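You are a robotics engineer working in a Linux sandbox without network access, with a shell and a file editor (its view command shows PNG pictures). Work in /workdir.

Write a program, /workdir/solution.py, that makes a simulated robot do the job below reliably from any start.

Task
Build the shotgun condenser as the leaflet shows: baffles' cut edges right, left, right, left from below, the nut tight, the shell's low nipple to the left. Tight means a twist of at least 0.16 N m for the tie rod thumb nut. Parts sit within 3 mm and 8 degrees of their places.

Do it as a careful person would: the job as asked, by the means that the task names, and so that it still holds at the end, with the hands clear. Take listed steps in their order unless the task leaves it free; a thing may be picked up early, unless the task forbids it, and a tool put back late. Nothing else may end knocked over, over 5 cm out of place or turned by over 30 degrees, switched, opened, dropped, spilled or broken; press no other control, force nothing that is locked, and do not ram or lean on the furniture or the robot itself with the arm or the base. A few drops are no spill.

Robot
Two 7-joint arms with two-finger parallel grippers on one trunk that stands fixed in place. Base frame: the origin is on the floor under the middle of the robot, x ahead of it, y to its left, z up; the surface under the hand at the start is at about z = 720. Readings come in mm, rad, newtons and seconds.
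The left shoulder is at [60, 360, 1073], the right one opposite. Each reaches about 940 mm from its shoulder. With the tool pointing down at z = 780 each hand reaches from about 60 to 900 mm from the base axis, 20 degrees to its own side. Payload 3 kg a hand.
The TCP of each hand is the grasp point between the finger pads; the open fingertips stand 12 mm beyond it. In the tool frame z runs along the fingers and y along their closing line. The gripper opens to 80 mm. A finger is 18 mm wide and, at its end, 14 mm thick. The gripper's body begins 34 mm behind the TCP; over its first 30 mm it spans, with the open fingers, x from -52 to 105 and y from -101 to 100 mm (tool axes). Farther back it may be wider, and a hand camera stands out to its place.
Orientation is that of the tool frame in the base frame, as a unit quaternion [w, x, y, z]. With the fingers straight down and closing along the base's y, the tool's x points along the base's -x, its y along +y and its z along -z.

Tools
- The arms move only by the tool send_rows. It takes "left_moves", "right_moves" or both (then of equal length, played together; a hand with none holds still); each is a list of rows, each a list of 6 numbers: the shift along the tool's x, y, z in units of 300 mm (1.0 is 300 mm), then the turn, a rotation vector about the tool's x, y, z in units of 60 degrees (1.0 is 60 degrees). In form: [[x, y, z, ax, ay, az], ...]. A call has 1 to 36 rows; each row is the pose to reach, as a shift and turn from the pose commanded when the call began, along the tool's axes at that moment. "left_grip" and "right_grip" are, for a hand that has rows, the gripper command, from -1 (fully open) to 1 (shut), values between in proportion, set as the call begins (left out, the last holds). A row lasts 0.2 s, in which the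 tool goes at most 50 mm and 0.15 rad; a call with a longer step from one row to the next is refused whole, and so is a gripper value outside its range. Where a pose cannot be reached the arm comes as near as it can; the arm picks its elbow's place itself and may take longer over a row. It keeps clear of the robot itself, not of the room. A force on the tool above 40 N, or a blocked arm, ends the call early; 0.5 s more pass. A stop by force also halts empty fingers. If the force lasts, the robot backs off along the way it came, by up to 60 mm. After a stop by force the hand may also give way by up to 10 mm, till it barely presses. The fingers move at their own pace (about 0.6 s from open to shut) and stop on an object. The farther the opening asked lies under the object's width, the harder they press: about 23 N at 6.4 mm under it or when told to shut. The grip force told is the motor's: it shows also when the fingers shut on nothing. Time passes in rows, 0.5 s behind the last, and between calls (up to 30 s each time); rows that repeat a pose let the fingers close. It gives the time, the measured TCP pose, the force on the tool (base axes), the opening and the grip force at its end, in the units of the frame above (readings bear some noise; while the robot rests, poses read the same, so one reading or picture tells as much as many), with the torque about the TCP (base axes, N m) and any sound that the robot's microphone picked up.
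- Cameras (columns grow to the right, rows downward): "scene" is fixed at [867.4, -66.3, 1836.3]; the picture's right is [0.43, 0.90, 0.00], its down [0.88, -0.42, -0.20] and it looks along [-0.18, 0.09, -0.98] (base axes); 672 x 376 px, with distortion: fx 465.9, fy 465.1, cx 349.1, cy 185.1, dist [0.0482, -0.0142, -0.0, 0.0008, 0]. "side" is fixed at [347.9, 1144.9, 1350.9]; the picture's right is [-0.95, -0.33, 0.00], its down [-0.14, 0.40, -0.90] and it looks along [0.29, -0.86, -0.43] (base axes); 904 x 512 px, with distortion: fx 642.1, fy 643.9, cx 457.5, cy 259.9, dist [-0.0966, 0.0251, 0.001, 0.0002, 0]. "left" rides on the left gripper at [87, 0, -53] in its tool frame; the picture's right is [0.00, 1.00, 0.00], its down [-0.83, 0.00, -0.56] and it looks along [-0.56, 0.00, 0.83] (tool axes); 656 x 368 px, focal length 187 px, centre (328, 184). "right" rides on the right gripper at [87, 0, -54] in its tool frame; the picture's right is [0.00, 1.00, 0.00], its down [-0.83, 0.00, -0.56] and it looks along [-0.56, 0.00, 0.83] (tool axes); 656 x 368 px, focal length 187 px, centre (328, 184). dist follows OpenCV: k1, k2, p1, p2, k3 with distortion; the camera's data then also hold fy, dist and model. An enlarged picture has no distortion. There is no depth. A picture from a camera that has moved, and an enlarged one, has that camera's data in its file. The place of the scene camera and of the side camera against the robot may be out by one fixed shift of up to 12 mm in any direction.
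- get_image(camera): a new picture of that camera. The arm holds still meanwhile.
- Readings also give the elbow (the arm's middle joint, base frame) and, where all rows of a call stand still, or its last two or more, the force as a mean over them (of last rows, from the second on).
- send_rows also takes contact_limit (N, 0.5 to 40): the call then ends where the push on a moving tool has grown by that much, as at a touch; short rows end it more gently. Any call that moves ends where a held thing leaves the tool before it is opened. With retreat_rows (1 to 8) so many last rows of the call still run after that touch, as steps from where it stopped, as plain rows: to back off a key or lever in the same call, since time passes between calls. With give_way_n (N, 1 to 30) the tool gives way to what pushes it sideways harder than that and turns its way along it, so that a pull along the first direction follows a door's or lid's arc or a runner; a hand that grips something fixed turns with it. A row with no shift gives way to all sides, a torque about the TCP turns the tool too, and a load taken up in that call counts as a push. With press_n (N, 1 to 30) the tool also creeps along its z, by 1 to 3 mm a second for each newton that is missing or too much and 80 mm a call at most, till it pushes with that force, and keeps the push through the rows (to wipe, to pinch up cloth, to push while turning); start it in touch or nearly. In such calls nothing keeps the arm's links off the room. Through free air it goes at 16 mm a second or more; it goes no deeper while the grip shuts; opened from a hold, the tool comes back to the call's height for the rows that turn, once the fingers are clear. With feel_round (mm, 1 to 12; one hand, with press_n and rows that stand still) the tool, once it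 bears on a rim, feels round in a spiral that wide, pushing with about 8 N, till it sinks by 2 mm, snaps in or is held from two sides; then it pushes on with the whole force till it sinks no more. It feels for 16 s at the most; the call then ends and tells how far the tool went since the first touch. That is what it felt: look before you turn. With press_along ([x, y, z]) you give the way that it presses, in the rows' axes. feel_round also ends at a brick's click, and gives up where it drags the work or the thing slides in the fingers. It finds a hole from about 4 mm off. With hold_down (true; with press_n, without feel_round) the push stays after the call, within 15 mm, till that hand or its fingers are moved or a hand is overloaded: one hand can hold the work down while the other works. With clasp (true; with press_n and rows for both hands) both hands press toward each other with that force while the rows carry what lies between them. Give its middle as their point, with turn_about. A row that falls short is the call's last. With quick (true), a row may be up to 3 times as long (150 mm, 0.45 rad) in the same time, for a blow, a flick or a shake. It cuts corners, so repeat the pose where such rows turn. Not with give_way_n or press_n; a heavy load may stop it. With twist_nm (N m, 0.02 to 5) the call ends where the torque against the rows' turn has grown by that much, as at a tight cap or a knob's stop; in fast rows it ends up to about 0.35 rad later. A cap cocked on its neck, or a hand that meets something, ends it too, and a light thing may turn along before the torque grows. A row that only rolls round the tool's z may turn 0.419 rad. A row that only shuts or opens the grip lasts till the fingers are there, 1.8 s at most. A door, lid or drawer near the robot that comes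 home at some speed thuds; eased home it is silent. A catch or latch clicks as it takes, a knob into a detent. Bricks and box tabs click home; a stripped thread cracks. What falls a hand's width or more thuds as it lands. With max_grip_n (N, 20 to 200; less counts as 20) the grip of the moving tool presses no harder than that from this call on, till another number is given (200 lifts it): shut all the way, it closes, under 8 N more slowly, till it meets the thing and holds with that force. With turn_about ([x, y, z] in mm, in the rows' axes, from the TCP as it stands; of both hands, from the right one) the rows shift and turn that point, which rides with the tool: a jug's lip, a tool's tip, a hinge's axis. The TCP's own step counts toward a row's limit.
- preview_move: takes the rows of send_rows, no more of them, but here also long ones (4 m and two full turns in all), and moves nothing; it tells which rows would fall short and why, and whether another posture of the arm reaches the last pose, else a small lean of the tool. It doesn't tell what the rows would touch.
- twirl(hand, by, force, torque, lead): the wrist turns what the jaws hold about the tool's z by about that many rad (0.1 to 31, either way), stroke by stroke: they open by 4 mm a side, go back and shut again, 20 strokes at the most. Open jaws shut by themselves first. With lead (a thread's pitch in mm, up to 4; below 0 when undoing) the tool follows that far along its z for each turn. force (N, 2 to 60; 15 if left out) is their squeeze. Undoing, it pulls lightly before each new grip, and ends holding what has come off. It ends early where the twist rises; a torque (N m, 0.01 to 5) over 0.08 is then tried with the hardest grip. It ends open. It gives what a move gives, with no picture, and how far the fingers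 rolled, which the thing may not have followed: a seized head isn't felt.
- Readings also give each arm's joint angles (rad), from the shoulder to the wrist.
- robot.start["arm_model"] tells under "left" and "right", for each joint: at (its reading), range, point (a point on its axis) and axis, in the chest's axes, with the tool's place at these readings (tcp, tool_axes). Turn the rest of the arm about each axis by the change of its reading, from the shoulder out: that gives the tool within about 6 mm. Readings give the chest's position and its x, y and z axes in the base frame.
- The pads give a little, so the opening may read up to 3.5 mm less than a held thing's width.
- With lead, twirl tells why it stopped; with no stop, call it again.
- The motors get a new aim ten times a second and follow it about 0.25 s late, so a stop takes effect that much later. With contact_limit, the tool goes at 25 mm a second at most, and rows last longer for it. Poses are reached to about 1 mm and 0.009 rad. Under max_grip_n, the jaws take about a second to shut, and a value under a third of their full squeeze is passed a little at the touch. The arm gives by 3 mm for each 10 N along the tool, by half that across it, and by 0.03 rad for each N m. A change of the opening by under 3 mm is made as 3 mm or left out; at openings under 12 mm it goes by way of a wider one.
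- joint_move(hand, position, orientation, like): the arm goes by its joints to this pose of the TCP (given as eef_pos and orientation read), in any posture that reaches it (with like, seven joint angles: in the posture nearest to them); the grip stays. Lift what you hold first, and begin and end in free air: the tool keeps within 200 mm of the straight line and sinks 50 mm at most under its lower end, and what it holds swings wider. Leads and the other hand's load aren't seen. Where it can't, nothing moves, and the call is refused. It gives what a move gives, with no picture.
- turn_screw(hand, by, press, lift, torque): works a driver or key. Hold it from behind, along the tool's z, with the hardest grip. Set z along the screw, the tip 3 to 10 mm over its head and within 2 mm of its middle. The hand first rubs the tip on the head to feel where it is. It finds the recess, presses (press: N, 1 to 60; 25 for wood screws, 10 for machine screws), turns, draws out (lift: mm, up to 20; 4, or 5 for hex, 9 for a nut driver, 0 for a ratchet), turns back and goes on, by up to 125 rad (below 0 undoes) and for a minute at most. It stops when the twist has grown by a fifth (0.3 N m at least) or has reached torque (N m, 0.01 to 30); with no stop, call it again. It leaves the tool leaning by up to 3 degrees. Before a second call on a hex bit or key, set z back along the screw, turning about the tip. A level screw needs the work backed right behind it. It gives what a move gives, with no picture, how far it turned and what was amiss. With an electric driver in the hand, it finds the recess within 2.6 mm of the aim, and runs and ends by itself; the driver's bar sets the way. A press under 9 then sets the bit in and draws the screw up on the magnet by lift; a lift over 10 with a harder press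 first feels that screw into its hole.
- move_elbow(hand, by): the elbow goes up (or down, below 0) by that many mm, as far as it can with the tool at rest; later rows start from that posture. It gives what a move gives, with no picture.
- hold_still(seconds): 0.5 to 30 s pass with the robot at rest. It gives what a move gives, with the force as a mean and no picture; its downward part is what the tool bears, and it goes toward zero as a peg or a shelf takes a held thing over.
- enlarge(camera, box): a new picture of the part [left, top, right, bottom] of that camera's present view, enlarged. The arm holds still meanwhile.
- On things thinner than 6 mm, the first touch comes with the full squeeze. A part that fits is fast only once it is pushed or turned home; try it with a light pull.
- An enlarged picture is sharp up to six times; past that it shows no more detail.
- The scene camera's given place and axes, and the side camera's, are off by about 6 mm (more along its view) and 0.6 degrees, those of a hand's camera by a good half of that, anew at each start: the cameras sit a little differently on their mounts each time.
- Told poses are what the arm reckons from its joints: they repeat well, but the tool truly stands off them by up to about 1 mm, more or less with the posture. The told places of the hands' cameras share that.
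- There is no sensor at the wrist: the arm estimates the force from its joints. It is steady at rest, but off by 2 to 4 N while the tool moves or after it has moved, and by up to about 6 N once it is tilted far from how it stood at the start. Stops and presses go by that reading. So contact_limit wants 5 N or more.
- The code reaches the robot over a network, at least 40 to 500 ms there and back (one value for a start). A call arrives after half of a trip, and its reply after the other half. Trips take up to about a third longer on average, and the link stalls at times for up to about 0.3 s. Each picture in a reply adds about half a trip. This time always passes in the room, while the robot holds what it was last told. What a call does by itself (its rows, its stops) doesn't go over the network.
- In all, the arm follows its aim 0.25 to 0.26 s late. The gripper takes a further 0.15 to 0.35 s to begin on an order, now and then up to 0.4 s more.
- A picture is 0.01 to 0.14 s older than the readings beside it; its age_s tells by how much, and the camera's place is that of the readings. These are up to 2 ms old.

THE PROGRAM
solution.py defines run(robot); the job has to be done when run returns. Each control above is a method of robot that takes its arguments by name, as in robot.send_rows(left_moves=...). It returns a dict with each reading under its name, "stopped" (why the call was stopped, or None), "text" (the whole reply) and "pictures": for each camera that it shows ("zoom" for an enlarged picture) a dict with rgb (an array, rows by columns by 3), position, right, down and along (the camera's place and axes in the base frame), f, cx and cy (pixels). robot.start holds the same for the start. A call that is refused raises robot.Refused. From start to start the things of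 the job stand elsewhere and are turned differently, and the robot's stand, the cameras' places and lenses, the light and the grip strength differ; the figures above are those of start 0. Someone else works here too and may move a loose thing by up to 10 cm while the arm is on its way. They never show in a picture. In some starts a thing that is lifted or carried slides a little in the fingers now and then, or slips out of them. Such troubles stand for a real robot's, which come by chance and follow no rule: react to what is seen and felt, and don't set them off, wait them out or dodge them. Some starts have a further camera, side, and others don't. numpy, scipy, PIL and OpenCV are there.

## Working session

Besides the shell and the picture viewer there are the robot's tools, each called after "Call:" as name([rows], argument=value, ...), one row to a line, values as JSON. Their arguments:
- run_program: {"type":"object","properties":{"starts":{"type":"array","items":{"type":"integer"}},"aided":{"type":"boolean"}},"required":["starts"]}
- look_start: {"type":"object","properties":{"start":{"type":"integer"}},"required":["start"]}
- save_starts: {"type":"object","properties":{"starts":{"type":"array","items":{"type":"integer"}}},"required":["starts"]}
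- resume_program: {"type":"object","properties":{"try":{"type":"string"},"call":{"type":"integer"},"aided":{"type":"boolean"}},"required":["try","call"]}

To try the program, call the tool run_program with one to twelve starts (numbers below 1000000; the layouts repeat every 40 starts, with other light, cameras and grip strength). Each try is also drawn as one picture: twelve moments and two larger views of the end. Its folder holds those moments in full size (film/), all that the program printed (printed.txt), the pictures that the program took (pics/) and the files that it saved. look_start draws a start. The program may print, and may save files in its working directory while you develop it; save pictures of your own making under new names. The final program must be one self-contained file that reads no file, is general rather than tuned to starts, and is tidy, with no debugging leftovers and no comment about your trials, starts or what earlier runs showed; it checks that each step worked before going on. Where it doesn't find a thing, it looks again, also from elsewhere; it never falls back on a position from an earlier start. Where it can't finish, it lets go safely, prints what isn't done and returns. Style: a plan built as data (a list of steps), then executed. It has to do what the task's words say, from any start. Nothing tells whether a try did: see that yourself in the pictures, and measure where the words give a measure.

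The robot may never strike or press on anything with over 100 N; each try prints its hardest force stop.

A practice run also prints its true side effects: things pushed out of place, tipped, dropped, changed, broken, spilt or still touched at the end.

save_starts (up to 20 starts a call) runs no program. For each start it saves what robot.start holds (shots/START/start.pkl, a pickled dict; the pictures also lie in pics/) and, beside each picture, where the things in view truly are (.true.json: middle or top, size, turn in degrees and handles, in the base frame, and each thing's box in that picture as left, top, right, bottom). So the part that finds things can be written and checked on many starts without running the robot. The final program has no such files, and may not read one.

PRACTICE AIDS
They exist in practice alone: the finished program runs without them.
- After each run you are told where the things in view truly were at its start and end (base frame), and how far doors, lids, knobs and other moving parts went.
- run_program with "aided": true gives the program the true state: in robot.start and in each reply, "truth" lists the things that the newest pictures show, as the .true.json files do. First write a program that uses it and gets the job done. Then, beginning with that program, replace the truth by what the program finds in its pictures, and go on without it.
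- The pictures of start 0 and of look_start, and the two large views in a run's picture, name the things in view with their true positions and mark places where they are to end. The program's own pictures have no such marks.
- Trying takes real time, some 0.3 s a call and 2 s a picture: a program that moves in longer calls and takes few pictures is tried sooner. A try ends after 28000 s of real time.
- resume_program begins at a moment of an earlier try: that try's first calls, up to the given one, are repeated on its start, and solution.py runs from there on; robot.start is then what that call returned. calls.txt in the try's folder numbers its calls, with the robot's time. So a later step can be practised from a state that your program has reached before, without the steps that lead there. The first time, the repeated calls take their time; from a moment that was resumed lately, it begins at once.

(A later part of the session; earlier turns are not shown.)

Call:
run_program(starts=[0,1,4,10,16,23,14,2,3,6,7,8])

```text
start 0: the program ran to its end; ended at 898 s after 401 calls; force stops 0; side effects: none; picture: runs/015_start0/film.png
truly, at the start (base frame, mm): vapour tube middle [765.0, 265.0, 783.0], turned -90.0 degrees; vapour tube middle [765.0, 205.0, 783.0], turned -90.0 degrees; vapour tube middle [765.0, 145.0, 783.0], turned -90.0 degrees; vapour tube middle [765.0, 85.0, 783.0], turned -90.0 degrees; brass spacer middle [635.0, 339.0, 727.0], turned -43.0 degrees; cut baffle middle [685.0, 286.0, 745.0], turned -90.0 degrees; brass spacer middle [681.0, 337.0, 727.0], turned -14.0 degrees; cut baffle middle [685.0, 195.0, 745.0], turned 90.0 degrees; brass spacer middle [746.0, 174.0, 739.0], turned -45.0 degrees; cut baffle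 middle [685.0, 126.0, 745.0], turned -90.0 degrees; brass spacer middle [591.0, -22.0, 739.0], turned -2.0 degrees; cut baffle middle [685.0, 35.0, 745.0], turned 90.0 degrees; brass spacer middle [671.0, 81.0, 739.0], turned -118.0 degrees; brass tube sheet middle [625.0, -285.0, 747.0], turned -90.0 degrees; condenser shell middle [780.0, -356.0, 784.0], turned 12.0 degrees; inlet cone middle [614.0, -446.0, 766.0], turned 14.0 degrees
truly, at the end (base frame, mm): vapour tube middle [674.0, -84.0, 819.0], turned -135.0 degrees; vapour tube middle [696.0, -106.0, 819.0], turned -135.0 degrees; vapour tube middle [696.0, -84.0, 819.0], turned 165.0 degrees; vapour tube middle [674.0, -106.0, 819.0], turned -45.0 degrees; brass spacer middle [685.0, -95.0, 840.0], turned 49.0 degrees; cut baffle middle [685.0, -89.0, 831.0], turned -91.0 degrees; brass spacer middle [685.0, -95.0, 857.0], turned 65.0 degrees; cut baffle middle [685.0, -100.0, 848.0], turned 89.0 degrees; brass spacer middle [685.0, -95.0, 822.0], turned -46.0 degrees; cut baffle middle [685.0, -89.0, 796.0], turned -90.0 degrees; brass spacer middle [685.0, -95.0, 805.0], turned 22.0 degrees; cut baffle middle [685.0, -100.0, 814.0], turned 90.0 degrees; brass spacer middle [686.0, -95.0, 787.0], turned -22.0 degrees; brass tube sheet middle [685.0, -95.0, 868.0], turned -92.0 degrees; condenser shell middle [685.0, -95.0, 820.0], turned -90.0 degrees; inlet cone middle [685.0, -95.0, 889.0], turned 66.0 degrees
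baffle 4, cut edge left: stopped in row 11 (left hand): the held thing left the tool; the commanded pose is now the measured one
Done.

start 1: the program ran to its end; ended at 923 s after 446 calls; force stops 0; side effects: none; picture: runs/015_start1/film.png
truly, at the start (base frame, mm): vapour tube middle [715.0, 315.0, 783.0], turned -90.0 degrees; vapour tube middle [715.0, 255.0, 783.0], turned -90.0 degrees; vapour tube middle [715.0, 195.0, 783.0], turned -90.0 degrees; vapour tube middle [715.0, 135.0, 783.0], turned -90.0 degrees; brass spacer middle [529.0, 305.0, 739.0], turned 21.0 degrees; cut baffle middle [635.0, 336.0, 745.0], turned -90.0 degrees; brass spacer middle [627.0, 287.0, 739.0], turned 1.0 degrees; cut baffle middle [635.0, 244.0, 745.0], turned 90.0 degrees; brass spacer middle [660.0, 391.0, 727.0], turned 177.0 degrees; cut baffle middle [635.0, 176.0, 745.0], turned -90.0 degrees; brass spacer middle [557.0, 147.0, 739.0], turned 30.0 degrees; cut baffle middle [635.0, 84.0, 745.0], turned 90.0 degrees; brass spacer middle [563.0, 69.0, 739.0], turned -80.0 degrees; brass tube sheet middle [575.0, -235.0, 747.0], turned -90.0 degrees; condenser shell middle [873.0, -269.0, 747.0], turned -88.0 degrees; inlet cone middle [500.0, -350.0, 766.0], turned -142.0 degrees
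truly, at the end (base frame, mm): vapour tube middle [646.0, -56.0, 819.0], turned -149.0 degrees; vapour tube middle [624.0, -34.0, 819.0], turned -121.0 degrees; vapour tube middle [646.0, -34.0, 819.0], turned 165.0 degrees; vapour tube middle [624.0, -56.0, 819.0], turned -45.0 degrees; brass spacer middle [636.0, -45.0, 822.0], turned 21.0 degrees; cut baffle middle [635.0, -39.0, 831.0], turned -91.0 degrees; brass spacer middle [635.0, -45.0, 787.0], turned 74.0 degrees; cut baffle middle [635.0, -50.0, 848.0], turned 90.0 degrees; brass spacer middle [635.0, -45.0, 857.0], turned 157.0 degrees; cut baffle middle [635.0, -40.0, 796.0], turned -90.0 degrees; brass spacer middle [635.0, -45.0, 840.0], turned 60.0 degrees; cut baffle middle [635.0, -51.0, 814.0], turned 90.0 degrees; brass spacer middle [635.0, -45.0, 805.0], turned -29.0 degrees; brass tube sheet middle [635.0, -45.0, 868.0], turned -91.0 degrees; condenser shell middle [635.0, -45.0, 820.0], turned -90.0 degrees; inlet cone middle [635.0, -45.0, 889.0], turned -113.0 degrees
tube 3: stopped in row 7 (left hand): the held thing left the tool; the commanded pose is now the measured one
Done.

start 4: the program ran to its end; ended at 872 s after 501 calls; force stops 0; side effects: none; picture: runs/015_start4/film.png
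truly, at the start (base frame, mm): vapour tube middle [715.0, 315.0, 783.0], turned -90.0 degrees; vapour tube middle [715.0, 255.0, 783.0], turned -90.0 degrees; vapour tube middle [715.0, 195.0, 783.0], turned -90.0 degrees; vapour tube middle [715.0, 135.0, 783.0], turned -90.0 degrees; brass spacer middle [564.0, 384.0, 727.0], turned 3.0 degrees; cut baffle middle [635.0, 336.0, 745.0], turned -90.0 degrees; brass spacer middle [564.0, 299.0, 739.0], turned -84.0 degrees; cut baffle middle [635.0, 245.0, 745.0], turned 90.0 degrees; brass spacer middle [494.0, 340.0, 739.0], turned 47.0 degrees; cut baffle middle [635.0, 176.0, 745.0], turned -90.0 degrees; brass spacer middle [596.0, 132.0, 739.0], turned 117.0 degrees; cut baffle middle [635.0, 85.0, 745.0], turned 90.0 degrees; brass spacer middle [543.0, -65.0, 739.0], turned 150.0 degrees; brass tube sheet middle [575.0, -235.0, 747.0], turned -90.0 degrees; condenser shell middle [844.0, -288.0, 747.0], turned 87.0 degrees; inlet cone middle [722.0, -420.0, 766.0], turned -95.0 degrees
truly, at the end (base frame, mm): vapour tube middle [624.0, -56.0, 819.0], turned -69.0 degrees; vapour tube middle [624.0, -34.0, 819.0], turned -119.0 degrees; vapour tube middle [646.0, -56.0, 819.0], turned -135.0 degrees; vapour tube middle [646.0, -34.0, 819.0], turned 166.0 degrees; brass spacer middle [564.0, 384.0, 727.0], turned 3.0 degrees; cut baffle middle [635.0, -39.0, 831.0], turned -90.0 degrees; brass spacer middle [635.0, -44.0, 840.0], turned -24.0 degrees; cut baffle middle [635.0, -50.0, 848.0], turned 90.0 degrees; brass spacer middle [635.0, -44.0, 805.0], turned 81.0 degrees; cut baffle middle [635.0, -39.0, 796.0], turned -90.0 degrees; brass spacer middle [635.0, -44.0, 787.0], turned 154.0 degrees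; cut baffle middle [635.0, -50.0, 813.0], turned 90.0 degrees; brass spacer middle [635.0, -45.0, 822.0], turned 155.0 degrees; brass tube sheet middle [575.0, -235.0, 747.0], turned -90.0 degrees; condenser shell middle [844.0, -288.0, 747.0], turned 87.0 degrees; inlet cone middle [722.0, -420.0, 766.0], turned -95.0 degrees
tube 3: stopped in row 7 (left hand): the held thing left the tool; the commanded pose is now the measured one
baffle 4, cut edge left: stopped in row 8 (left hand): the held thing left the tool; the commanded pose is now the measured one
spacer 5: the spacer is no longer where it was
spacer 5: no hold on the spacer is to be had
spacer 5: the spacer is no longer where it was
spacer 5: the spacer is no longer where it was
spacer 5: no hold on the spacer is to be had
spacer 5: no hold on the spacer is to be had
spacer 5: no hold on the spacer is to be had
spacer 5: no hold on the spacer is to be had
spacer 5: no hold on the spacer is to be had
spacer 5: no hold on the spacer is to be had
spacer 5: no hold on the spacer is to be had
spacer 5: no hold on the spacer is to be had
spacer 5: no hold on the spacer is to be had
spacer 5: no hold on the spacer is to be had
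spacer 5: no hold on the spacer is to be had
spacer 5: no hold on the spacer is to be had
spacer 5: no hold on the spacer is to be had
spacer 5: no hold on the spacer is to be had
spacer 5: no hold on the spacer is to be had
spacer 5: no hold on the spacer is to be had
Not done: spacer 5, tube sheet, thumb nut on the rod, thumb nut tight, shell, low nipple left, cone

start 10: the program ran to its end; ended at 789 s after 405 calls; force stops 0; side effects: none; picture: runs/015_start10/film.png
truly, at the start (base frame, mm): vapour tube middle [665.0, 265.0, 783.0], turned -90.0 degrees; vapour tube middle [665.0, 205.0, 783.0], turned -90.0 degrees; vapour tube middle [665.0, 145.0, 783.0], turned -90.0 degrees; vapour tube middle [665.0, 85.0, 783.0], turned -90.0 degrees; brass spacer middle [494.0, 315.0, 739.0], turned 97.0 degrees; cut baffle middle [585.0, 286.0, 745.0], turned -90.0 degrees; brass spacer middle [451.0, 359.0, 727.0], turned -153.0 degrees; cut baffle middle [585.0, 195.0, 745.0], turned 90.0 degrees; brass spacer middle [548.0, 243.0, 739.0], turned -74.0 degrees; cut baffle middle [585.0, 126.0, 745.0], turned -90.0 degrees; brass spacer middle [497.0, -31.0, 739.0], turned 131.0 degrees; cut baffle middle [585.0, 35.0, 745.0], turned 90.0 degrees; brass spacer middle [487.0, -120.0, 739.0], turned 155.0 degrees; brass tube sheet middle [525.0, -285.0, 747.0], turned -90.0 degrees; condenser shell middle [816.0, -397.0, 747.0], turned -95.0 degrees; inlet cone middle [639.0, -497.0, 766.0], turned -107.0 degrees
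truly, at the end (base frame, mm): vapour tube middle [574.0, -84.0, 819.0], turned -121.0 degrees; vapour tube middle [596.0, -84.0, 820.0], turned 165.0 degrees; vapour tube middle [596.0, -106.0, 819.0], turned -120.0 degrees; vapour tube middle [574.0, -106.0, 819.0], turned -30.0 degrees; brass spacer middle [585.0, -95.0, 822.0], turned 98.0 degrees; cut baffle middle [585.0, -89.0, 831.0], turned -89.0 degrees; brass spacer middle [585.0, -95.0, 805.0], turned -157.0 degrees; cut baffle middle [585.0, -100.0, 848.0], turned 90.0 degrees; brass spacer middle [585.0, -95.0, 787.0], turned -68.0 degrees; cut baffle middle [585.0, -89.0, 796.0], turned -91.0 degrees; brass spacer middle [585.0, -95.0, 840.0], turned 158.0 degrees; cut baffle middle [585.0, -100.0, 813.0], turned 91.0 degrees; brass spacer middle [503.0, -32.0, 739.0], turned -84.0 degrees; brass tube sheet middle [525.0, -285.0, 747.0], turned -90.0 degrees; condenser shell middle [816.0, -397.0, 747.0], turned -95.0 degrees; inlet cone middle [639.0, -497.0, 766.0], turned -107.0 degrees
spacer 5: stopped in row 10 (left hand): the held thing left the tool; the commanded pose is now the measured one
spacer 5: no hold on the spacer is to be had
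spacer 5: no hold on the spacer is to be had
spacer 5: no hold on the spacer is to be had
spacer 5: no hold on the spacer is to be had
spacer 5: no hold on the spacer is to be had
spacer 5: no hold on the spacer is to be had
spacer 5: no hold on the spacer is to be had
spacer 5: no hold on the spacer is to be had
spacer 5: no hold on the spacer is to be had
spacer 5: no hold on the spacer is to be had
spacer 5: no hold on the spacer is to be had
spacer 5: no hold on the spacer is to be had
spacer 5: no hold on the spacer is to be had
spacer 5: no hold on the spacer is to be had
spacer 5: no hold on the spacer is to be had
spacer 5: no hold on the spacer is to be had
spacer 5: no hold on the spacer is to be had
spacer 5: no hold on the spacer is to be had
Not done: spacer 5, tube sheet, thumb nut on the rod, thumb nut tight, shell, low nipple left, cone

start 16: the program ran to its end; ended at 872 s after 415 calls; force stops 0; side effects: none; picture: runs/015_start16/film.png
truly, at the start (base frame, mm): vapour tube middle [815.0, 265.0, 783.0], turned -90.0 degrees; vapour tube middle [815.0, 205.0, 783.0], turned -90.0 degrees; vapour tube middle [815.0, 145.0, 783.0], turned -90.0 degrees; vapour tube middle [815.0, 85.0, 783.0], turned -90.0 degrees; brass spacer middle [617.0, 299.0, 739.0], turned -90.0 degrees; cut baffle middle [735.0, 286.0, 745.0], turned -90.0 degrees; brass spacer middle [628.0, 166.0, 739.0], turned -113.0 degrees; cut baffle middle [735.0, 195.0, 745.0], turned 90.0 degrees; brass spacer middle [657.0, 336.0, 727.0], turned 38.0 degrees; cut baffle middle [735.0, 126.0, 745.0], turned -90.0 degrees; brass spacer middle [651.0, -29.0, 739.0], turned -88.0 degrees; cut baffle middle [735.0, 35.0, 745.0], turned 90.0 degrees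; brass spacer middle [631.0, 44.0, 739.0], turned -109.0 degrees; brass tube sheet middle [675.0, -285.0, 747.0], turned -90.0 degrees; condenser shell middle [800.0, -315.0, 784.0], turned -90.0 degrees; inlet cone middle [888.0, -403.0, 761.0], turned -93.0 degrees
truly, at the end (base frame, mm): vapour tube middle [746.0, -84.0, 819.0], turned 52.0 degrees; vapour tube middle [724.0, -106.0, 819.0], turned -60.0 degrees; vapour tube middle [746.0, -106.0, 819.0], turned -120.0 degrees; vapour tube middle [724.0, -84.0, 819.0], turned -118.0 degrees; brass spacer middle [735.0, -95.0, 822.0], turned -92.0 degrees; cut baffle middle [735.0, -89.0, 831.0], turned -91.0 degrees; brass spacer middle [735.0, -95.0, 805.0], turned -98.0 degrees; cut baffle middle [735.0, -100.0, 848.0], turned 89.0 degrees; brass spacer middle [735.0, -95.0, 857.0], turned -57.0 degrees; cut baffle middle [735.0, -89.0, 796.0], turned -91.0 degrees; brass spacer middle [735.0, -94.0, 840.0], turned -71.0 degrees; cut baffle middle [735.0, -100.0, 814.0], turned 90.0 degrees; brass spacer middle [735.0, -95.0, 787.0], turned -74.0 degrees; brass tube sheet middle [735.0, -94.0, 868.0], turned -91.0 degrees; condenser shell middle [735.0, -94.0, 820.0], turned -94.0 degrees; inlet cone middle [735.0, -94.0, 889.0], turned -81.0 degrees
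thumb nut on the rod: stopped in row 7 (right hand): the held thing left the tool; the commanded pose is now the measured one
Done.

start 23: the program ran to its end; ended at 1094 s after 429 calls; force stops 0; side effects: none; picture: runs/015_start23/film.png
truly, at the start (base frame, mm): vapour tube middle [865.0, 365.0, 783.0], turned -90.0 degrees; vapour tube middle [865.0, 305.0, 783.0], turned -90.0 degrees; vapour tube middle [865.0, 245.0, 783.0], turned -90.0 degrees; vapour tube middle [865.0, 185.0, 783.0], turned -90.0 degrees; brass spacer middle [684.0, 402.0, 739.0], turned -169.0 degrees; cut baffle middle [785.0, 386.0, 745.0], turned -90.0 degrees; brass spacer middle [677.0, 219.0, 739.0], turned 33.0 degrees; cut baffle middle [785.0, 294.0, 745.0], turned 90.0 degrees; brass spacer middle [641.0, 445.0, 727.0], turned 71.0 degrees; cut baffle middle [785.0, 226.0, 745.0], turned -90.0 degrees; brass spacer middle [689.0, 124.0, 739.0], turned -14.0 degrees; cut baffle middle [785.0, 134.0, 745.0], turned 90.0 degrees; brass spacer middle [683.0, 81.0, 739.0], turned -84.0 degrees; brass tube sheet middle [725.0, -185.0, 747.0], turned -90.0 degrees; condenser shell middle [801.0, -280.0, 784.0], turned 176.0 degrees; inlet cone middle [643.0, -290.0, 766.0], turned 4.0 degrees
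truly, at the end (base frame, mm): vapour tube middle [796.0, 16.0, 820.0], turned -75.0 degrees; vapour tube middle [774.0, -6.0, 819.0], turned -61.0 degrees; vapour tube middle [774.0, 16.0, 820.0], turned -119.0 degrees; vapour tube middle [796.0, -6.0, 820.0], turned -120.0 degrees; brass spacer middle [785.0, 5.0, 805.0], turned -165.0 degrees; cut baffle middle [785.0, 11.0, 831.0], turned -92.0 degrees; brass spacer middle [785.0, 5.0, 787.0], turned 45.0 degrees; cut baffle middle [785.0, -1.0, 814.0], turned 90.0 degrees; brass spacer middle [785.0, 5.0, 857.0], turned 145.0 degrees; cut baffle middle [785.0, 11.0, 796.0], turned -90.0 degrees; brass spacer middle [785.0, 5.0, 822.0], turned 1.0 degrees; cut baffle middle [784.0, -1.0, 848.0], turned 88.0 degrees; brass spacer middle [785.0, 5.0, 840.0], turned -55.0 degrees; brass tube sheet middle [785.0, 5.0, 868.0], turned -3.0 degrees; condenser shell middle [784.0, 5.0, 820.0], turned -90.0 degrees; inlet cone middle [785.0, 5.0, 889.0], turned 31.0 degrees
spacer 2: the spacer is no longer where it was
thumb nut tight: the nut is not tight on the tube sheet
Done.

start 14: the program ran to its end; ended at 1077 s after 467 calls; force stops 0; side effects: none; picture: runs/015_start14/film.png
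truly, at the start (base frame, mm): vapour tube middle [815.0, 415.0, 783.0], turned -90.0 degrees; vapour tube middle [815.0, 355.0, 783.0], turned -90.0 degrees; vapour tube middle [815.0, 295.0, 783.0], turned -90.0 degrees; vapour tube middle [815.0, 235.0, 783.0], turned -90.0 degrees; brass spacer middle [759.0, 491.0, 727.0], turned -15.0 degrees; cut baffle middle [735.0, 436.0, 745.0], turned -90.0 degrees; brass spacer middle [595.0, 382.0, 739.0], turned -57.0 degrees; cut baffle middle [735.0, 344.0, 745.0], turned 90.0 degrees; brass spacer middle [844.0, 489.0, 727.0], turned -97.0 degrees; cut baffle middle [735.0, 276.0, 745.0], turned -90.0 degrees; brass spacer middle [661.0, 236.0, 739.0], turned 171.0 degrees; cut baffle middle [735.0, 184.0, 745.0], turned 90.0 degrees; brass spacer middle [651.0, 125.0, 739.0], turned -16.0 degrees; brass tube sheet middle [675.0, -135.0, 747.0], turned -90.0 degrees; condenser shell middle [764.0, -202.0, 784.0], turned -115.0 degrees; inlet cone middle [674.0, -332.0, 766.0], turned -149.0 degrees
truly, at the end (base frame, mm): vapour tube middle [746.0, 44.0, 819.0], turned -150.0 degrees; vapour tube middle [746.0, 66.0, 820.0], turned 140.0 degrees; vapour tube middle [724.0, 44.0, 819.0], turned -60.0 degrees; vapour tube middle [724.0, 66.0, 820.0], turned -126.0 degrees; brass spacer middle [735.0, 55.0, 840.0], turned -108.0 degrees; cut baffle middle [735.0, 61.0, 831.0], turned -91.0 degrees; brass spacer middle [735.0, 55.0, 787.0], turned -45.0 degrees; cut baffle middle [735.0, 50.0, 814.0], turned 91.0 degrees; brass spacer middle [735.0, 55.0, 857.0], turned 155.0 degrees; cut baffle middle [735.0, 60.0, 796.0], turned -89.0 degrees; brass spacer middle [735.0, 55.0, 822.0], turned 153.0 degrees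; cut baffle middle [735.0, 50.0, 848.0], turned 88.0 degrees; brass spacer middle [735.0, 55.0, 805.0], turned -14.0 degrees; brass tube sheet middle [735.0, 55.0, 868.0], turned -93.0 degrees; condenser shell middle [735.0, 55.0, 820.0], turned -90.0 degrees; inlet cone middle [735.0, 55.0, 889.0], turned -115.0 degrees
tube 1: stopped in row 8 (left hand): the held thing left the tool; the commanded pose is now the measured one
tube 4: stopped in row 10 (left hand): the held thing left the tool; the commanded pose is now the measured one
cone: stopped in row 8 (right hand): the held thing left the tool; the commanded pose is now the measured one
Done.

start 2: the program ran to its end; ended at 1485 s after 641 calls; force stops 0; side effects: none; picture: runs/015_start2/film.png
truly, at the start (base frame, mm): vapour tube middle [665.0, 365.0, 783.0], turned -90.0 degrees; vapour tube middle [665.0, 305.0, 783.0], turned -90.0 degrees; vapour tube middle [665.0, 245.0, 783.0], turned -90.0 degrees; vapour tube middle [665.0, 185.0, 783.0], turned -90.0 degrees; brass spacer middle [481.0, 256.0, 739.0], turned 110.0 degrees; cut baffle middle [585.0, 386.0, 745.0], turned -90.0 degrees; brass spacer middle [683.0, 416.0, 739.0], turned -68.0 degrees; cut baffle middle [585.0, 294.0, 745.0], turned 90.0 degrees; brass spacer middle [472.0, 414.0, 739.0], turned -94.0 degrees; cut baffle middle [585.0, 226.0, 745.0], turned -90.0 degrees; brass spacer middle [494.0, 202.0, 739.0], turned 171.0 degrees; cut baffle middle [585.0, 134.0, 745.0], turned 90.0 degrees; brass spacer middle [575.0, 182.0, 739.0], turned -128.0 degrees; brass tube sheet middle [525.0, -185.0, 747.0], turned -90.0 degrees; condenser shell middle [650.0, -215.0, 784.0], turned -90.0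 degrees; inlet cone middle [455.0, -264.0, 766.0], turned -40.0 degrees
truly, at the end (base frame, mm): vapour tube middle [574.0, 16.0, 819.0], turned -37.0 degrees; vapour tube middle [596.0, -6.0, 819.0], turned -150.0 degrees; vapour tube middle [596.0, 16.0, 819.0], turned 165.0 degrees; vapour tube middle [574.0, -6.0, 819.0], turned -29.0 degrees; brass spacer middle [585.0, 5.0, 805.0], turned 113.0 degrees; cut baffle middle [585.0, 10.0, 796.0], turned -89.0 degrees; brass spacer middle [585.0, 5.0, 822.0], turned -67.0 degrees; cut baffle middle [585.0, -1.0, 813.0], turned 91.0 degrees; brass spacer middle [472.0, 414.0, 739.0], turned -94.0 degrees; cut baffle middle [585.0, -1.0, 848.0], turned 91.0 degrees; brass spacer middle [585.0, 5.0, 840.0], turned -180.0 degrees; cut baffle middle [585.0, 11.0, 831.0], turned -90.0 degrees; brass spacer middle [585.0, 5.0, 787.0], turned -20.0 degrees; brass tube sheet middle [525.0, -185.0, 747.0], turned -90.0 degrees; condenser shell middle [650.0, -215.0, 784.0], turned -90.0 degrees; inlet cone middle [455.0, -264.0, 766.0], turned -40.0 degrees
tube 1: injected drop
tube 2: injected drop
tube 3: injected drop
tube 4: injected drop
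baffle 1, cut edge right: injected drop
baffle 1, cut edge right: the baffle is no longer where it was
baffle 3, cut edge right: injected drop
baffle 3, cut edge right: the baffle is not on its seat
spacer 4: injected drop
baffle 4, cut edge left: the fingers closed on nothing
spacer 5: no hold on the spacer is to be had
spacer 5: no hold on the spacer is to be had
spacer 5: the spacer is no longer where it was
spacer 5: no hold on the spacer is to be had
spacer 5: no hold on the spacer is to be had
spacer 5: no hold on the spacer is to be had
spacer 5: no hold on the spacer is to be had
spacer 5: no hold on the spacer is to be had
spacer 5: no hold on the spacer is to be had
spacer 5: no hold on the spacer is to be had
spacer 5: no hold on the spacer is to be had
spacer 5: no hold on the spacer is to be had
spacer 5: no hold on the spacer is to be had
spacer 5: no hold on the spacer is to be had
spacer 5: no hold on the spacer is to be had
spacer 5: no hold on the spacer is to be had
spacer 5: no hold on the spacer is to be had
spacer 5: no hold on the spacer is to be had
spacer 5: no hold on the spacer is to be had
Not done: spacer 5, tube sheet, thumb nut on the rod, thumb nut tight, shell, low nipple left, cone

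start 3: the program ran to its end; ended at 1533 s after 667 calls; force stops 0; side effects: none; picture: runs/015_start3/film.png
truly, at the start (base frame, mm): vapour tube middle [715.0, 265.0, 783.0], turned -90.0 degrees; vapour tube middle [715.0, 205.0, 783.0], turned -90.0 degrees; vapour tube middle [715.0, 145.0, 783.0], turned -90.0 degrees; vapour tube middle [715.0, 85.0, 783.0], turned -90.0 degrees; brass spacer middle [493.0, 120.0, 739.0], turned 149.0 degrees; cut baffle middle [635.0, 286.0, 745.0], turned -90.0 degrees; brass spacer middle [493.0, 304.0, 739.0], turned 154.0 degrees; cut baffle middle [635.0, 194.0, 745.0], turned 90.0 degrees; brass spacer middle [511.0, 160.0, 739.0], turned 29.0 degrees; cut baffle middle [635.0, 126.0, 745.0], turned -90.0 degrees; brass spacer middle [537.0, 13.0, 739.0], turned 29.0 degrees; cut baffle middle [635.0, 34.0, 745.0], turned 90.0 degrees; brass spacer middle [555.0, 67.0, 739.0], turned -90.0 degrees; brass tube sheet middle [575.0, -285.0, 747.0], turned -90.0 degrees; condenser shell middle [700.0, -315.0, 784.0], turned -90.0 degrees; inlet cone middle [794.0, -431.0, 754.0], turned -171.0 degrees
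truly, at the end (base frame, mm): vapour tube middle [646.0, -106.0, 819.0], turned -120.0 degrees; vapour tube middle [646.0, -84.0, 819.0], turned 165.0 degrees; vapour tube middle [624.0, -106.0, 819.0], turned -136.0 degrees; vapour tube middle [633.0, -75.0, 831.0], turned -40.0 degrees; brass spacer middle [493.0, 120.0, 739.0], turned 149.0 degrees; cut baffle middle [635.0, 286.0, 745.0], turned -90.0 degrees; brass spacer middle [493.0, 304.0, 739.0], turned 154.0 degrees; cut baffle middle [686.0, 38.0, 733.0], turned 165.0 degrees; brass spacer middle [511.0, 160.0, 739.0], turned 29.0 degrees; cut baffle middle [635.0, 126.0, 745.0], turned -87.0 degrees; brass spacer middle [537.0, 13.0, 739.0], turned 29.0 degrees; cut baffle middle [635.0, 34.0, 745.0], turned 90.0 degrees; brass spacer middle [555.0, 67.0, 739.0], turned -90.0 degrees; brass tube sheet middle [575.0, -285.0, 747.0], turned -90.0 degrees; condenser shell middle [700.0, -315.0, 784.0], turned -90.0 degrees; inlet cone middle [794.0, -431.0, 754.0], turned -171.0 degrees
tube 2: injected drop
tube 3: injected drop
tube 3: the tube is not on its seat
tube 4: no tube is to be seen
tube 4: no tube is to be seen
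Not done: tube 4, spacer 1, baffle 1, cut edge right, spacer 2, baffle 2, cut edge left, spacer 3, baffle 3, cut edge right, spacer 4, baffle 4, cut edge left, spacer 5, tube sheet, thumb nut on the rod, thumb nut tight, shell, low nipple left, cone

start 6: the program ran to its end; ended at 1205 s after 616 calls; force stops 1, the hardest at 40 N; side effects: none; picture: runs/015_start6/film.png
truly, at the start (base frame, mm): vapour tube middle [715.0, 365.0, 783.0], turned -90.0 degrees; vapour tube middle [715.0, 305.0, 783.0], turned -90.0 degrees; vapour tube middle [715.0, 245.0, 783.0], turned -90.0 degrees; vapour tube middle [715.0, 185.0, 783.0], turned -90.0 degrees; brass spacer middle [526.0, 395.0, 739.0], turned -109.0 degrees; cut baffle middle [635.0, 386.0, 745.0], turned -90.0 degrees; brass spacer middle [498.0, 285.0, 739.0], turned -164.0 degrees; cut baffle middle [635.0, 295.0, 745.0], turned 90.0 degrees; brass spacer middle [680.0, 449.0, 727.0], turned -89.0 degrees; cut baffle middle [635.0, 226.0, 745.0], turned -90.0 degrees; brass spacer middle [546.0, 130.0, 739.0], turned -71.0 degrees; cut baffle middle [635.0, 135.0, 745.0], turned 90.0 degrees; brass spacer middle [543.0, 49.0, 739.0], turned 113.0 degrees; brass tube sheet middle [575.0, -185.0, 747.0], turned -90.0 degrees; condenser shell middle [700.0, -215.0, 784.0], turned -90.0 degrees; inlet cone middle [788.0, -223.0, 761.0], turned -75.0 degrees
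truly, at the end (base frame, mm): vapour tube middle [646.0, -6.0, 819.0], turned -169.0 degrees; vapour tube middle [624.0, -6.0, 820.0], turned -15.0 degrees; vapour tube middle [624.0, 17.0, 820.0], turned -120.0 degrees; vapour tube middle [646.0, 16.0, 819.0], turned 164.0 degrees; brass spacer middle [635.0, 5.0, 805.0], turned -113.0 degrees; cut baffle middle [635.0, 11.0, 831.0], turned -91.0 degrees; brass spacer middle [635.0, 6.0, 857.0], turned -24.0 degrees; cut baffle middle [635.0, -1.0, 848.0], turned 89.0 degrees; brass spacer middle [635.0, 5.0, 840.0], turned -159.0 degrees; cut baffle middle [635.0, 11.0, 796.0], turned -91.0 degrees; brass spacer middle [634.0, 5.0, 822.0], turned -42.0 degrees; cut baffle middle [635.0, -1.0, 814.0], turned 89.0 degrees; brass spacer middle [635.0, 6.0, 787.0], turned 143.0 degrees; brass tube sheet middle [635.0, 6.0, 868.0], turned 178.0 degrees; condenser shell middle [635.0, 5.0, 820.0], turned -90.0 degrees; inlet cone middle [635.0, 5.0, 889.0], turned -44.0 degrees
tube 1: injected drop
tube 2: injected drop
tube 3: injected drop
spacer 4: injected drop
spacer 4: stopped in row 10 (left hand): the held thing left the tool; the commanded pose is now the measured one
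spacer 5: the spacer is no longer where it was
tube sheet: injected drop
tube sheet: the tube sheet is not on its seat
thumb nut on the rod: stopped in row 9 (right hand): the held thing left the tool; the commanded pose is now the measured one
thumb nut on the rod: injected drop
Done.

start 7: the program ran to its end; ended at 1205 s after 658 calls; force stops 0; side effects: none; picture: runs/015_start7/film.png
truly, at the start (base frame, mm): vapour tube middle [715.0, 215.0, 783.0], turned -90.0 degrees; vapour tube middle [715.0, 155.0, 783.0], turned -90.0 degrees; vapour tube middle [715.0, 95.0, 783.0], turned -90.0 degrees; vapour tube middle [715.0, 35.0, 783.0], turned -90.0 degrees; brass spacer middle [570.0, 262.0, 739.0], turned 69.0 degrees; cut baffle middle [635.0, 236.0, 745.0], turned -90.0 degrees; brass spacer middle [698.0, 274.0, 739.0], turned -158.0 degrees; cut baffle middle [635.0, 145.0, 745.0], turned 90.0 degrees; brass spacer middle [545.0, 295.0, 727.0], turned -37.0 degrees; cut baffle middle [635.0, 76.0, 745.0], turned -90.0 degrees; brass spacer middle [555.0, 69.0, 739.0], turned -90.0 degrees; cut baffle middle [635.0, -15.0, 745.0], turned 90.0 degrees; brass spacer middle [560.0, 31.0, 739.0], turned 39.0 degrees; brass tube sheet middle [575.0, -335.0, 747.0], turned -90.0 degrees; condenser shell middle [809.0, -454.0, 772.0], turned -165.0 degrees; inlet cone middle [788.0, -546.0, 760.0], turned -82.0 degrees
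truly, at the end (base frame, mm): vapour tube middle [646.0, -156.0, 819.0], turned -118.0 degrees; vapour tube middle [646.0, -134.0, 819.0], turned 104.0 degrees; vapour tube middle [624.0, -134.0, 819.0], turned -120.0 degrees; vapour tube middle [624.0, -156.0, 819.0], turned -29.0 degrees; brass spacer middle [635.0, -144.0, 840.0], turned 114.0 degrees; cut baffle middle [635.0, -139.0, 796.0], turned -90.0 degrees; brass spacer middle [635.0, -145.0, 805.0], turned -157.0 degrees; cut baffle middle [635.0, -150.0, 848.0], turned 90.0 degrees; brass spacer middle [636.0, -145.0, 822.0], turned 53.0 degrees; cut baffle middle [635.0, -139.0, 831.0], turned -89.0 degrees; brass spacer middle [635.0, -144.0, 787.0], turned 36.0 degrees; cut baffle middle [635.0, -150.0, 813.0], turned 90.0 degrees; brass spacer middle [581.0, 7.0, 739.0], turned 88.0 degrees; brass tube sheet middle [575.0, -335.0, 747.0], turned -90.0 degrees; condenser shell middle [809.0, -454.0, 772.0], turned -165.0 degrees; inlet cone middle [788.0, -546.0, 760.0], turned -82.0 degrees
tube 1: injected drop
tube 2: injected drop
tube 3: injected drop
spacer 1: injected drop
baffle 1, cut edge right: injected drop
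baffle 1, cut edge right: the baffle is not on its seat
spacer 2: injected drop
spacer 3: stopped in row 11 (left hand): the held thing left the tool; the commanded pose is now the measured one
spacer 5: the spacer is no longer where it was
spacer 5: no hold on the spacer is to be had
spacer 5: no hold on the spacer is to be had
spacer 5: no hold on the spacer is to be had
spacer 5: no hold on the spacer is to be had
spacer 5: no hold on the spacer is to be had
spacer 5: no hold on the spacer is to be had
spacer 5: no hold on the spacer is to be had
spacer 5: no hold on the spacer is to be had
spacer 5: the spacer is no longer where it was
spacer 5: no hold on the spacer is to be had
spacer 5: no hold on the spacer is to be had
spacer 5: no hold on the spacer is to be had
spacer 5: no hold on the spacer is to be had
spacer 5: no hold on the spacer is to be had
spacer 5: no hold on the spacer is to be had
spacer 5: no hold on the spacer is to be had
Not done: spacer 5, tube sheet, thumb nut on the rod, thumb nut tight, shell, low nipple left, cone

start 8: the program ran to its end; ended at 1279 s after 527 calls; force stops 0; side effects: none; picture: runs/015_start8/film.png
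truly, at the start (base frame, mm): vapour tube middle [765.0, 315.0, 783.0], turned -90.0 degrees; vapour tube middle [765.0, 255.0, 783.0], turned -90.0 degrees; vapour tube middle [765.0, 195.0, 783.0], turned -90.0 degrees; vapour tube middle [765.0, 135.0, 783.0], turned -90.0 degrees; brass spacer middle [572.0, 271.0, 739.0], turned -104.0 degrees; cut baffle middle [685.0, 336.0, 745.0], turned -90.0 degrees; brass spacer middle [666.0, 413.0, 727.0], turned -23.0 degrees; cut baffle middle [685.0, 245.0, 745.0], turned 90.0 degrees; brass spacer middle [769.0, 369.0, 739.0], turned -168.0 degrees; cut baffle middle [685.0, 176.0, 745.0], turned -90.0 degrees; brass spacer middle [590.0, 114.0, 739.0], turned -69.0 degrees; cut baffle middle [685.0, 85.0, 745.0], turned 90.0 degrees; brass spacer middle [617.0, 72.0, 739.0], turned -170.0 degrees; brass tube sheet middle [625.0, -235.0, 747.0], turned -90.0 degrees; condenser shell middle [750.0, -265.0, 784.0], turned -90.0 degrees; inlet cone middle [837.0, -316.0, 761.0], turned -173.0 degrees
truly, at the end (base frame, mm): vapour tube middle [674.0, -56.0, 819.0], turned -61.0 degrees; vapour tube middle [674.0, -34.0, 819.0], turned 60.0 degrees; vapour tube middle [696.0, -34.0, 819.0], turned 161.0 degrees; vapour tube middle [696.0, -56.0, 819.0], turned 62.0 degrees; brass spacer middle [685.0, -45.0, 840.0], turned -2.0 degrees; cut baffle middle [685.0, -51.0, 814.0], turned 90.0 degrees; brass spacer middle [685.0, -45.0, 822.0], turned -22.0 degrees; cut baffle middle [685.0, -40.0, 831.0], turned -90.0 degrees; brass spacer middle [685.0, -45.0, 787.0], turned -167.0 degrees; cut baffle middle [685.0, -39.0, 796.0], turned -90.0 degrees; brass spacer middle [685.0, -45.0, 857.0], turned -36.0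 degrees; cut baffle middle [685.0, -51.0, 849.0], turned 90.0 degrees; brass spacer middle [685.0, -45.0, 805.0], turned -138.0 degrees; brass tube sheet middle [685.0, -45.0, 868.0], turned -91.0 degrees; condenser shell middle [685.0, -45.0, 820.0], turned -89.0 degrees; inlet cone middle [685.0, -45.0, 889.0], turned -142.0 degrees
tube 1: injected drop
tube 2: the part has not gone on
tube 2: the arm fell short
tube 4: injected drop
baffle 1, cut edge right: injected drop
spacer 4: injected drop
spacer 5: the spacer is no longer where it was
thumb nut on the rod: injected drop
Done.
```

```bash
cd /workdir && ls && wc -l src/* && cat nn.sh && ls runs | tail -30
```

```text
bak
build.py
cam5.npy
cases.pkl
dev.py
dims.py
e1.py
e2.py
e3.py
e4.py
ed.py
g1.py
g2.py
g3.py
g4.py
geo.py
lint.py
montage.py
nn.sh
out0.pkl
out1.pkl
ov.py
p1.py
pics
runs
shots
show.py
solution.py
src
start0
t1.py
t10.py
t11.py
t12.py
t13.py
t14.py
t15.py
t16.py
t17.py
t18.py
t19.py
t2.py
t20.py
t21.py
t22.py
t23.py
t24.py
t25.py
t26.py
t27.py
t3.py
t4.py
t5.py
t6.py
t7.py
t8.py
t9.py
tr.py
v
x5.npy
   251 src/10_geometry.py
   239 src/20_kit.py
   185 src/30_vision.py
   165 src/35_finding.py
   179 src/40_hand.py
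   286 src/50_holds.py
   250 src/60_bench.py
   306 src/70_work.py
   163 src/80_plan.py
    59 src/base0.py
    77 src/dev_log.py
    28 src/exp_survey.py
  2188 total
#!/bin/bash
# nn.sh run from to
grep -v -e TILES -e ' base ' -e ' wall ' -e ' fits ' runs/$1/notes.txt | awk -v a="$2" -v b="$3" 'index($0,"STEP " a){p=1} b!="" && index($0,"STEP " b){p=0} p' | cut -c1-${4:-190}
013_start3
013_start4
013_start5
013_start6
013_start7
013_start8
014_start11
014_start12
014_start13
014_start14
014_start2
014_start3
014_start56
014_start57
014_start6
014_start7
014_start8
014_start9
015_start0
015_start1
015_start10
015_start14
015_start16
015_start2
015_start23
015_start3
015_start4
015_start6
015_start7
015_start8
```

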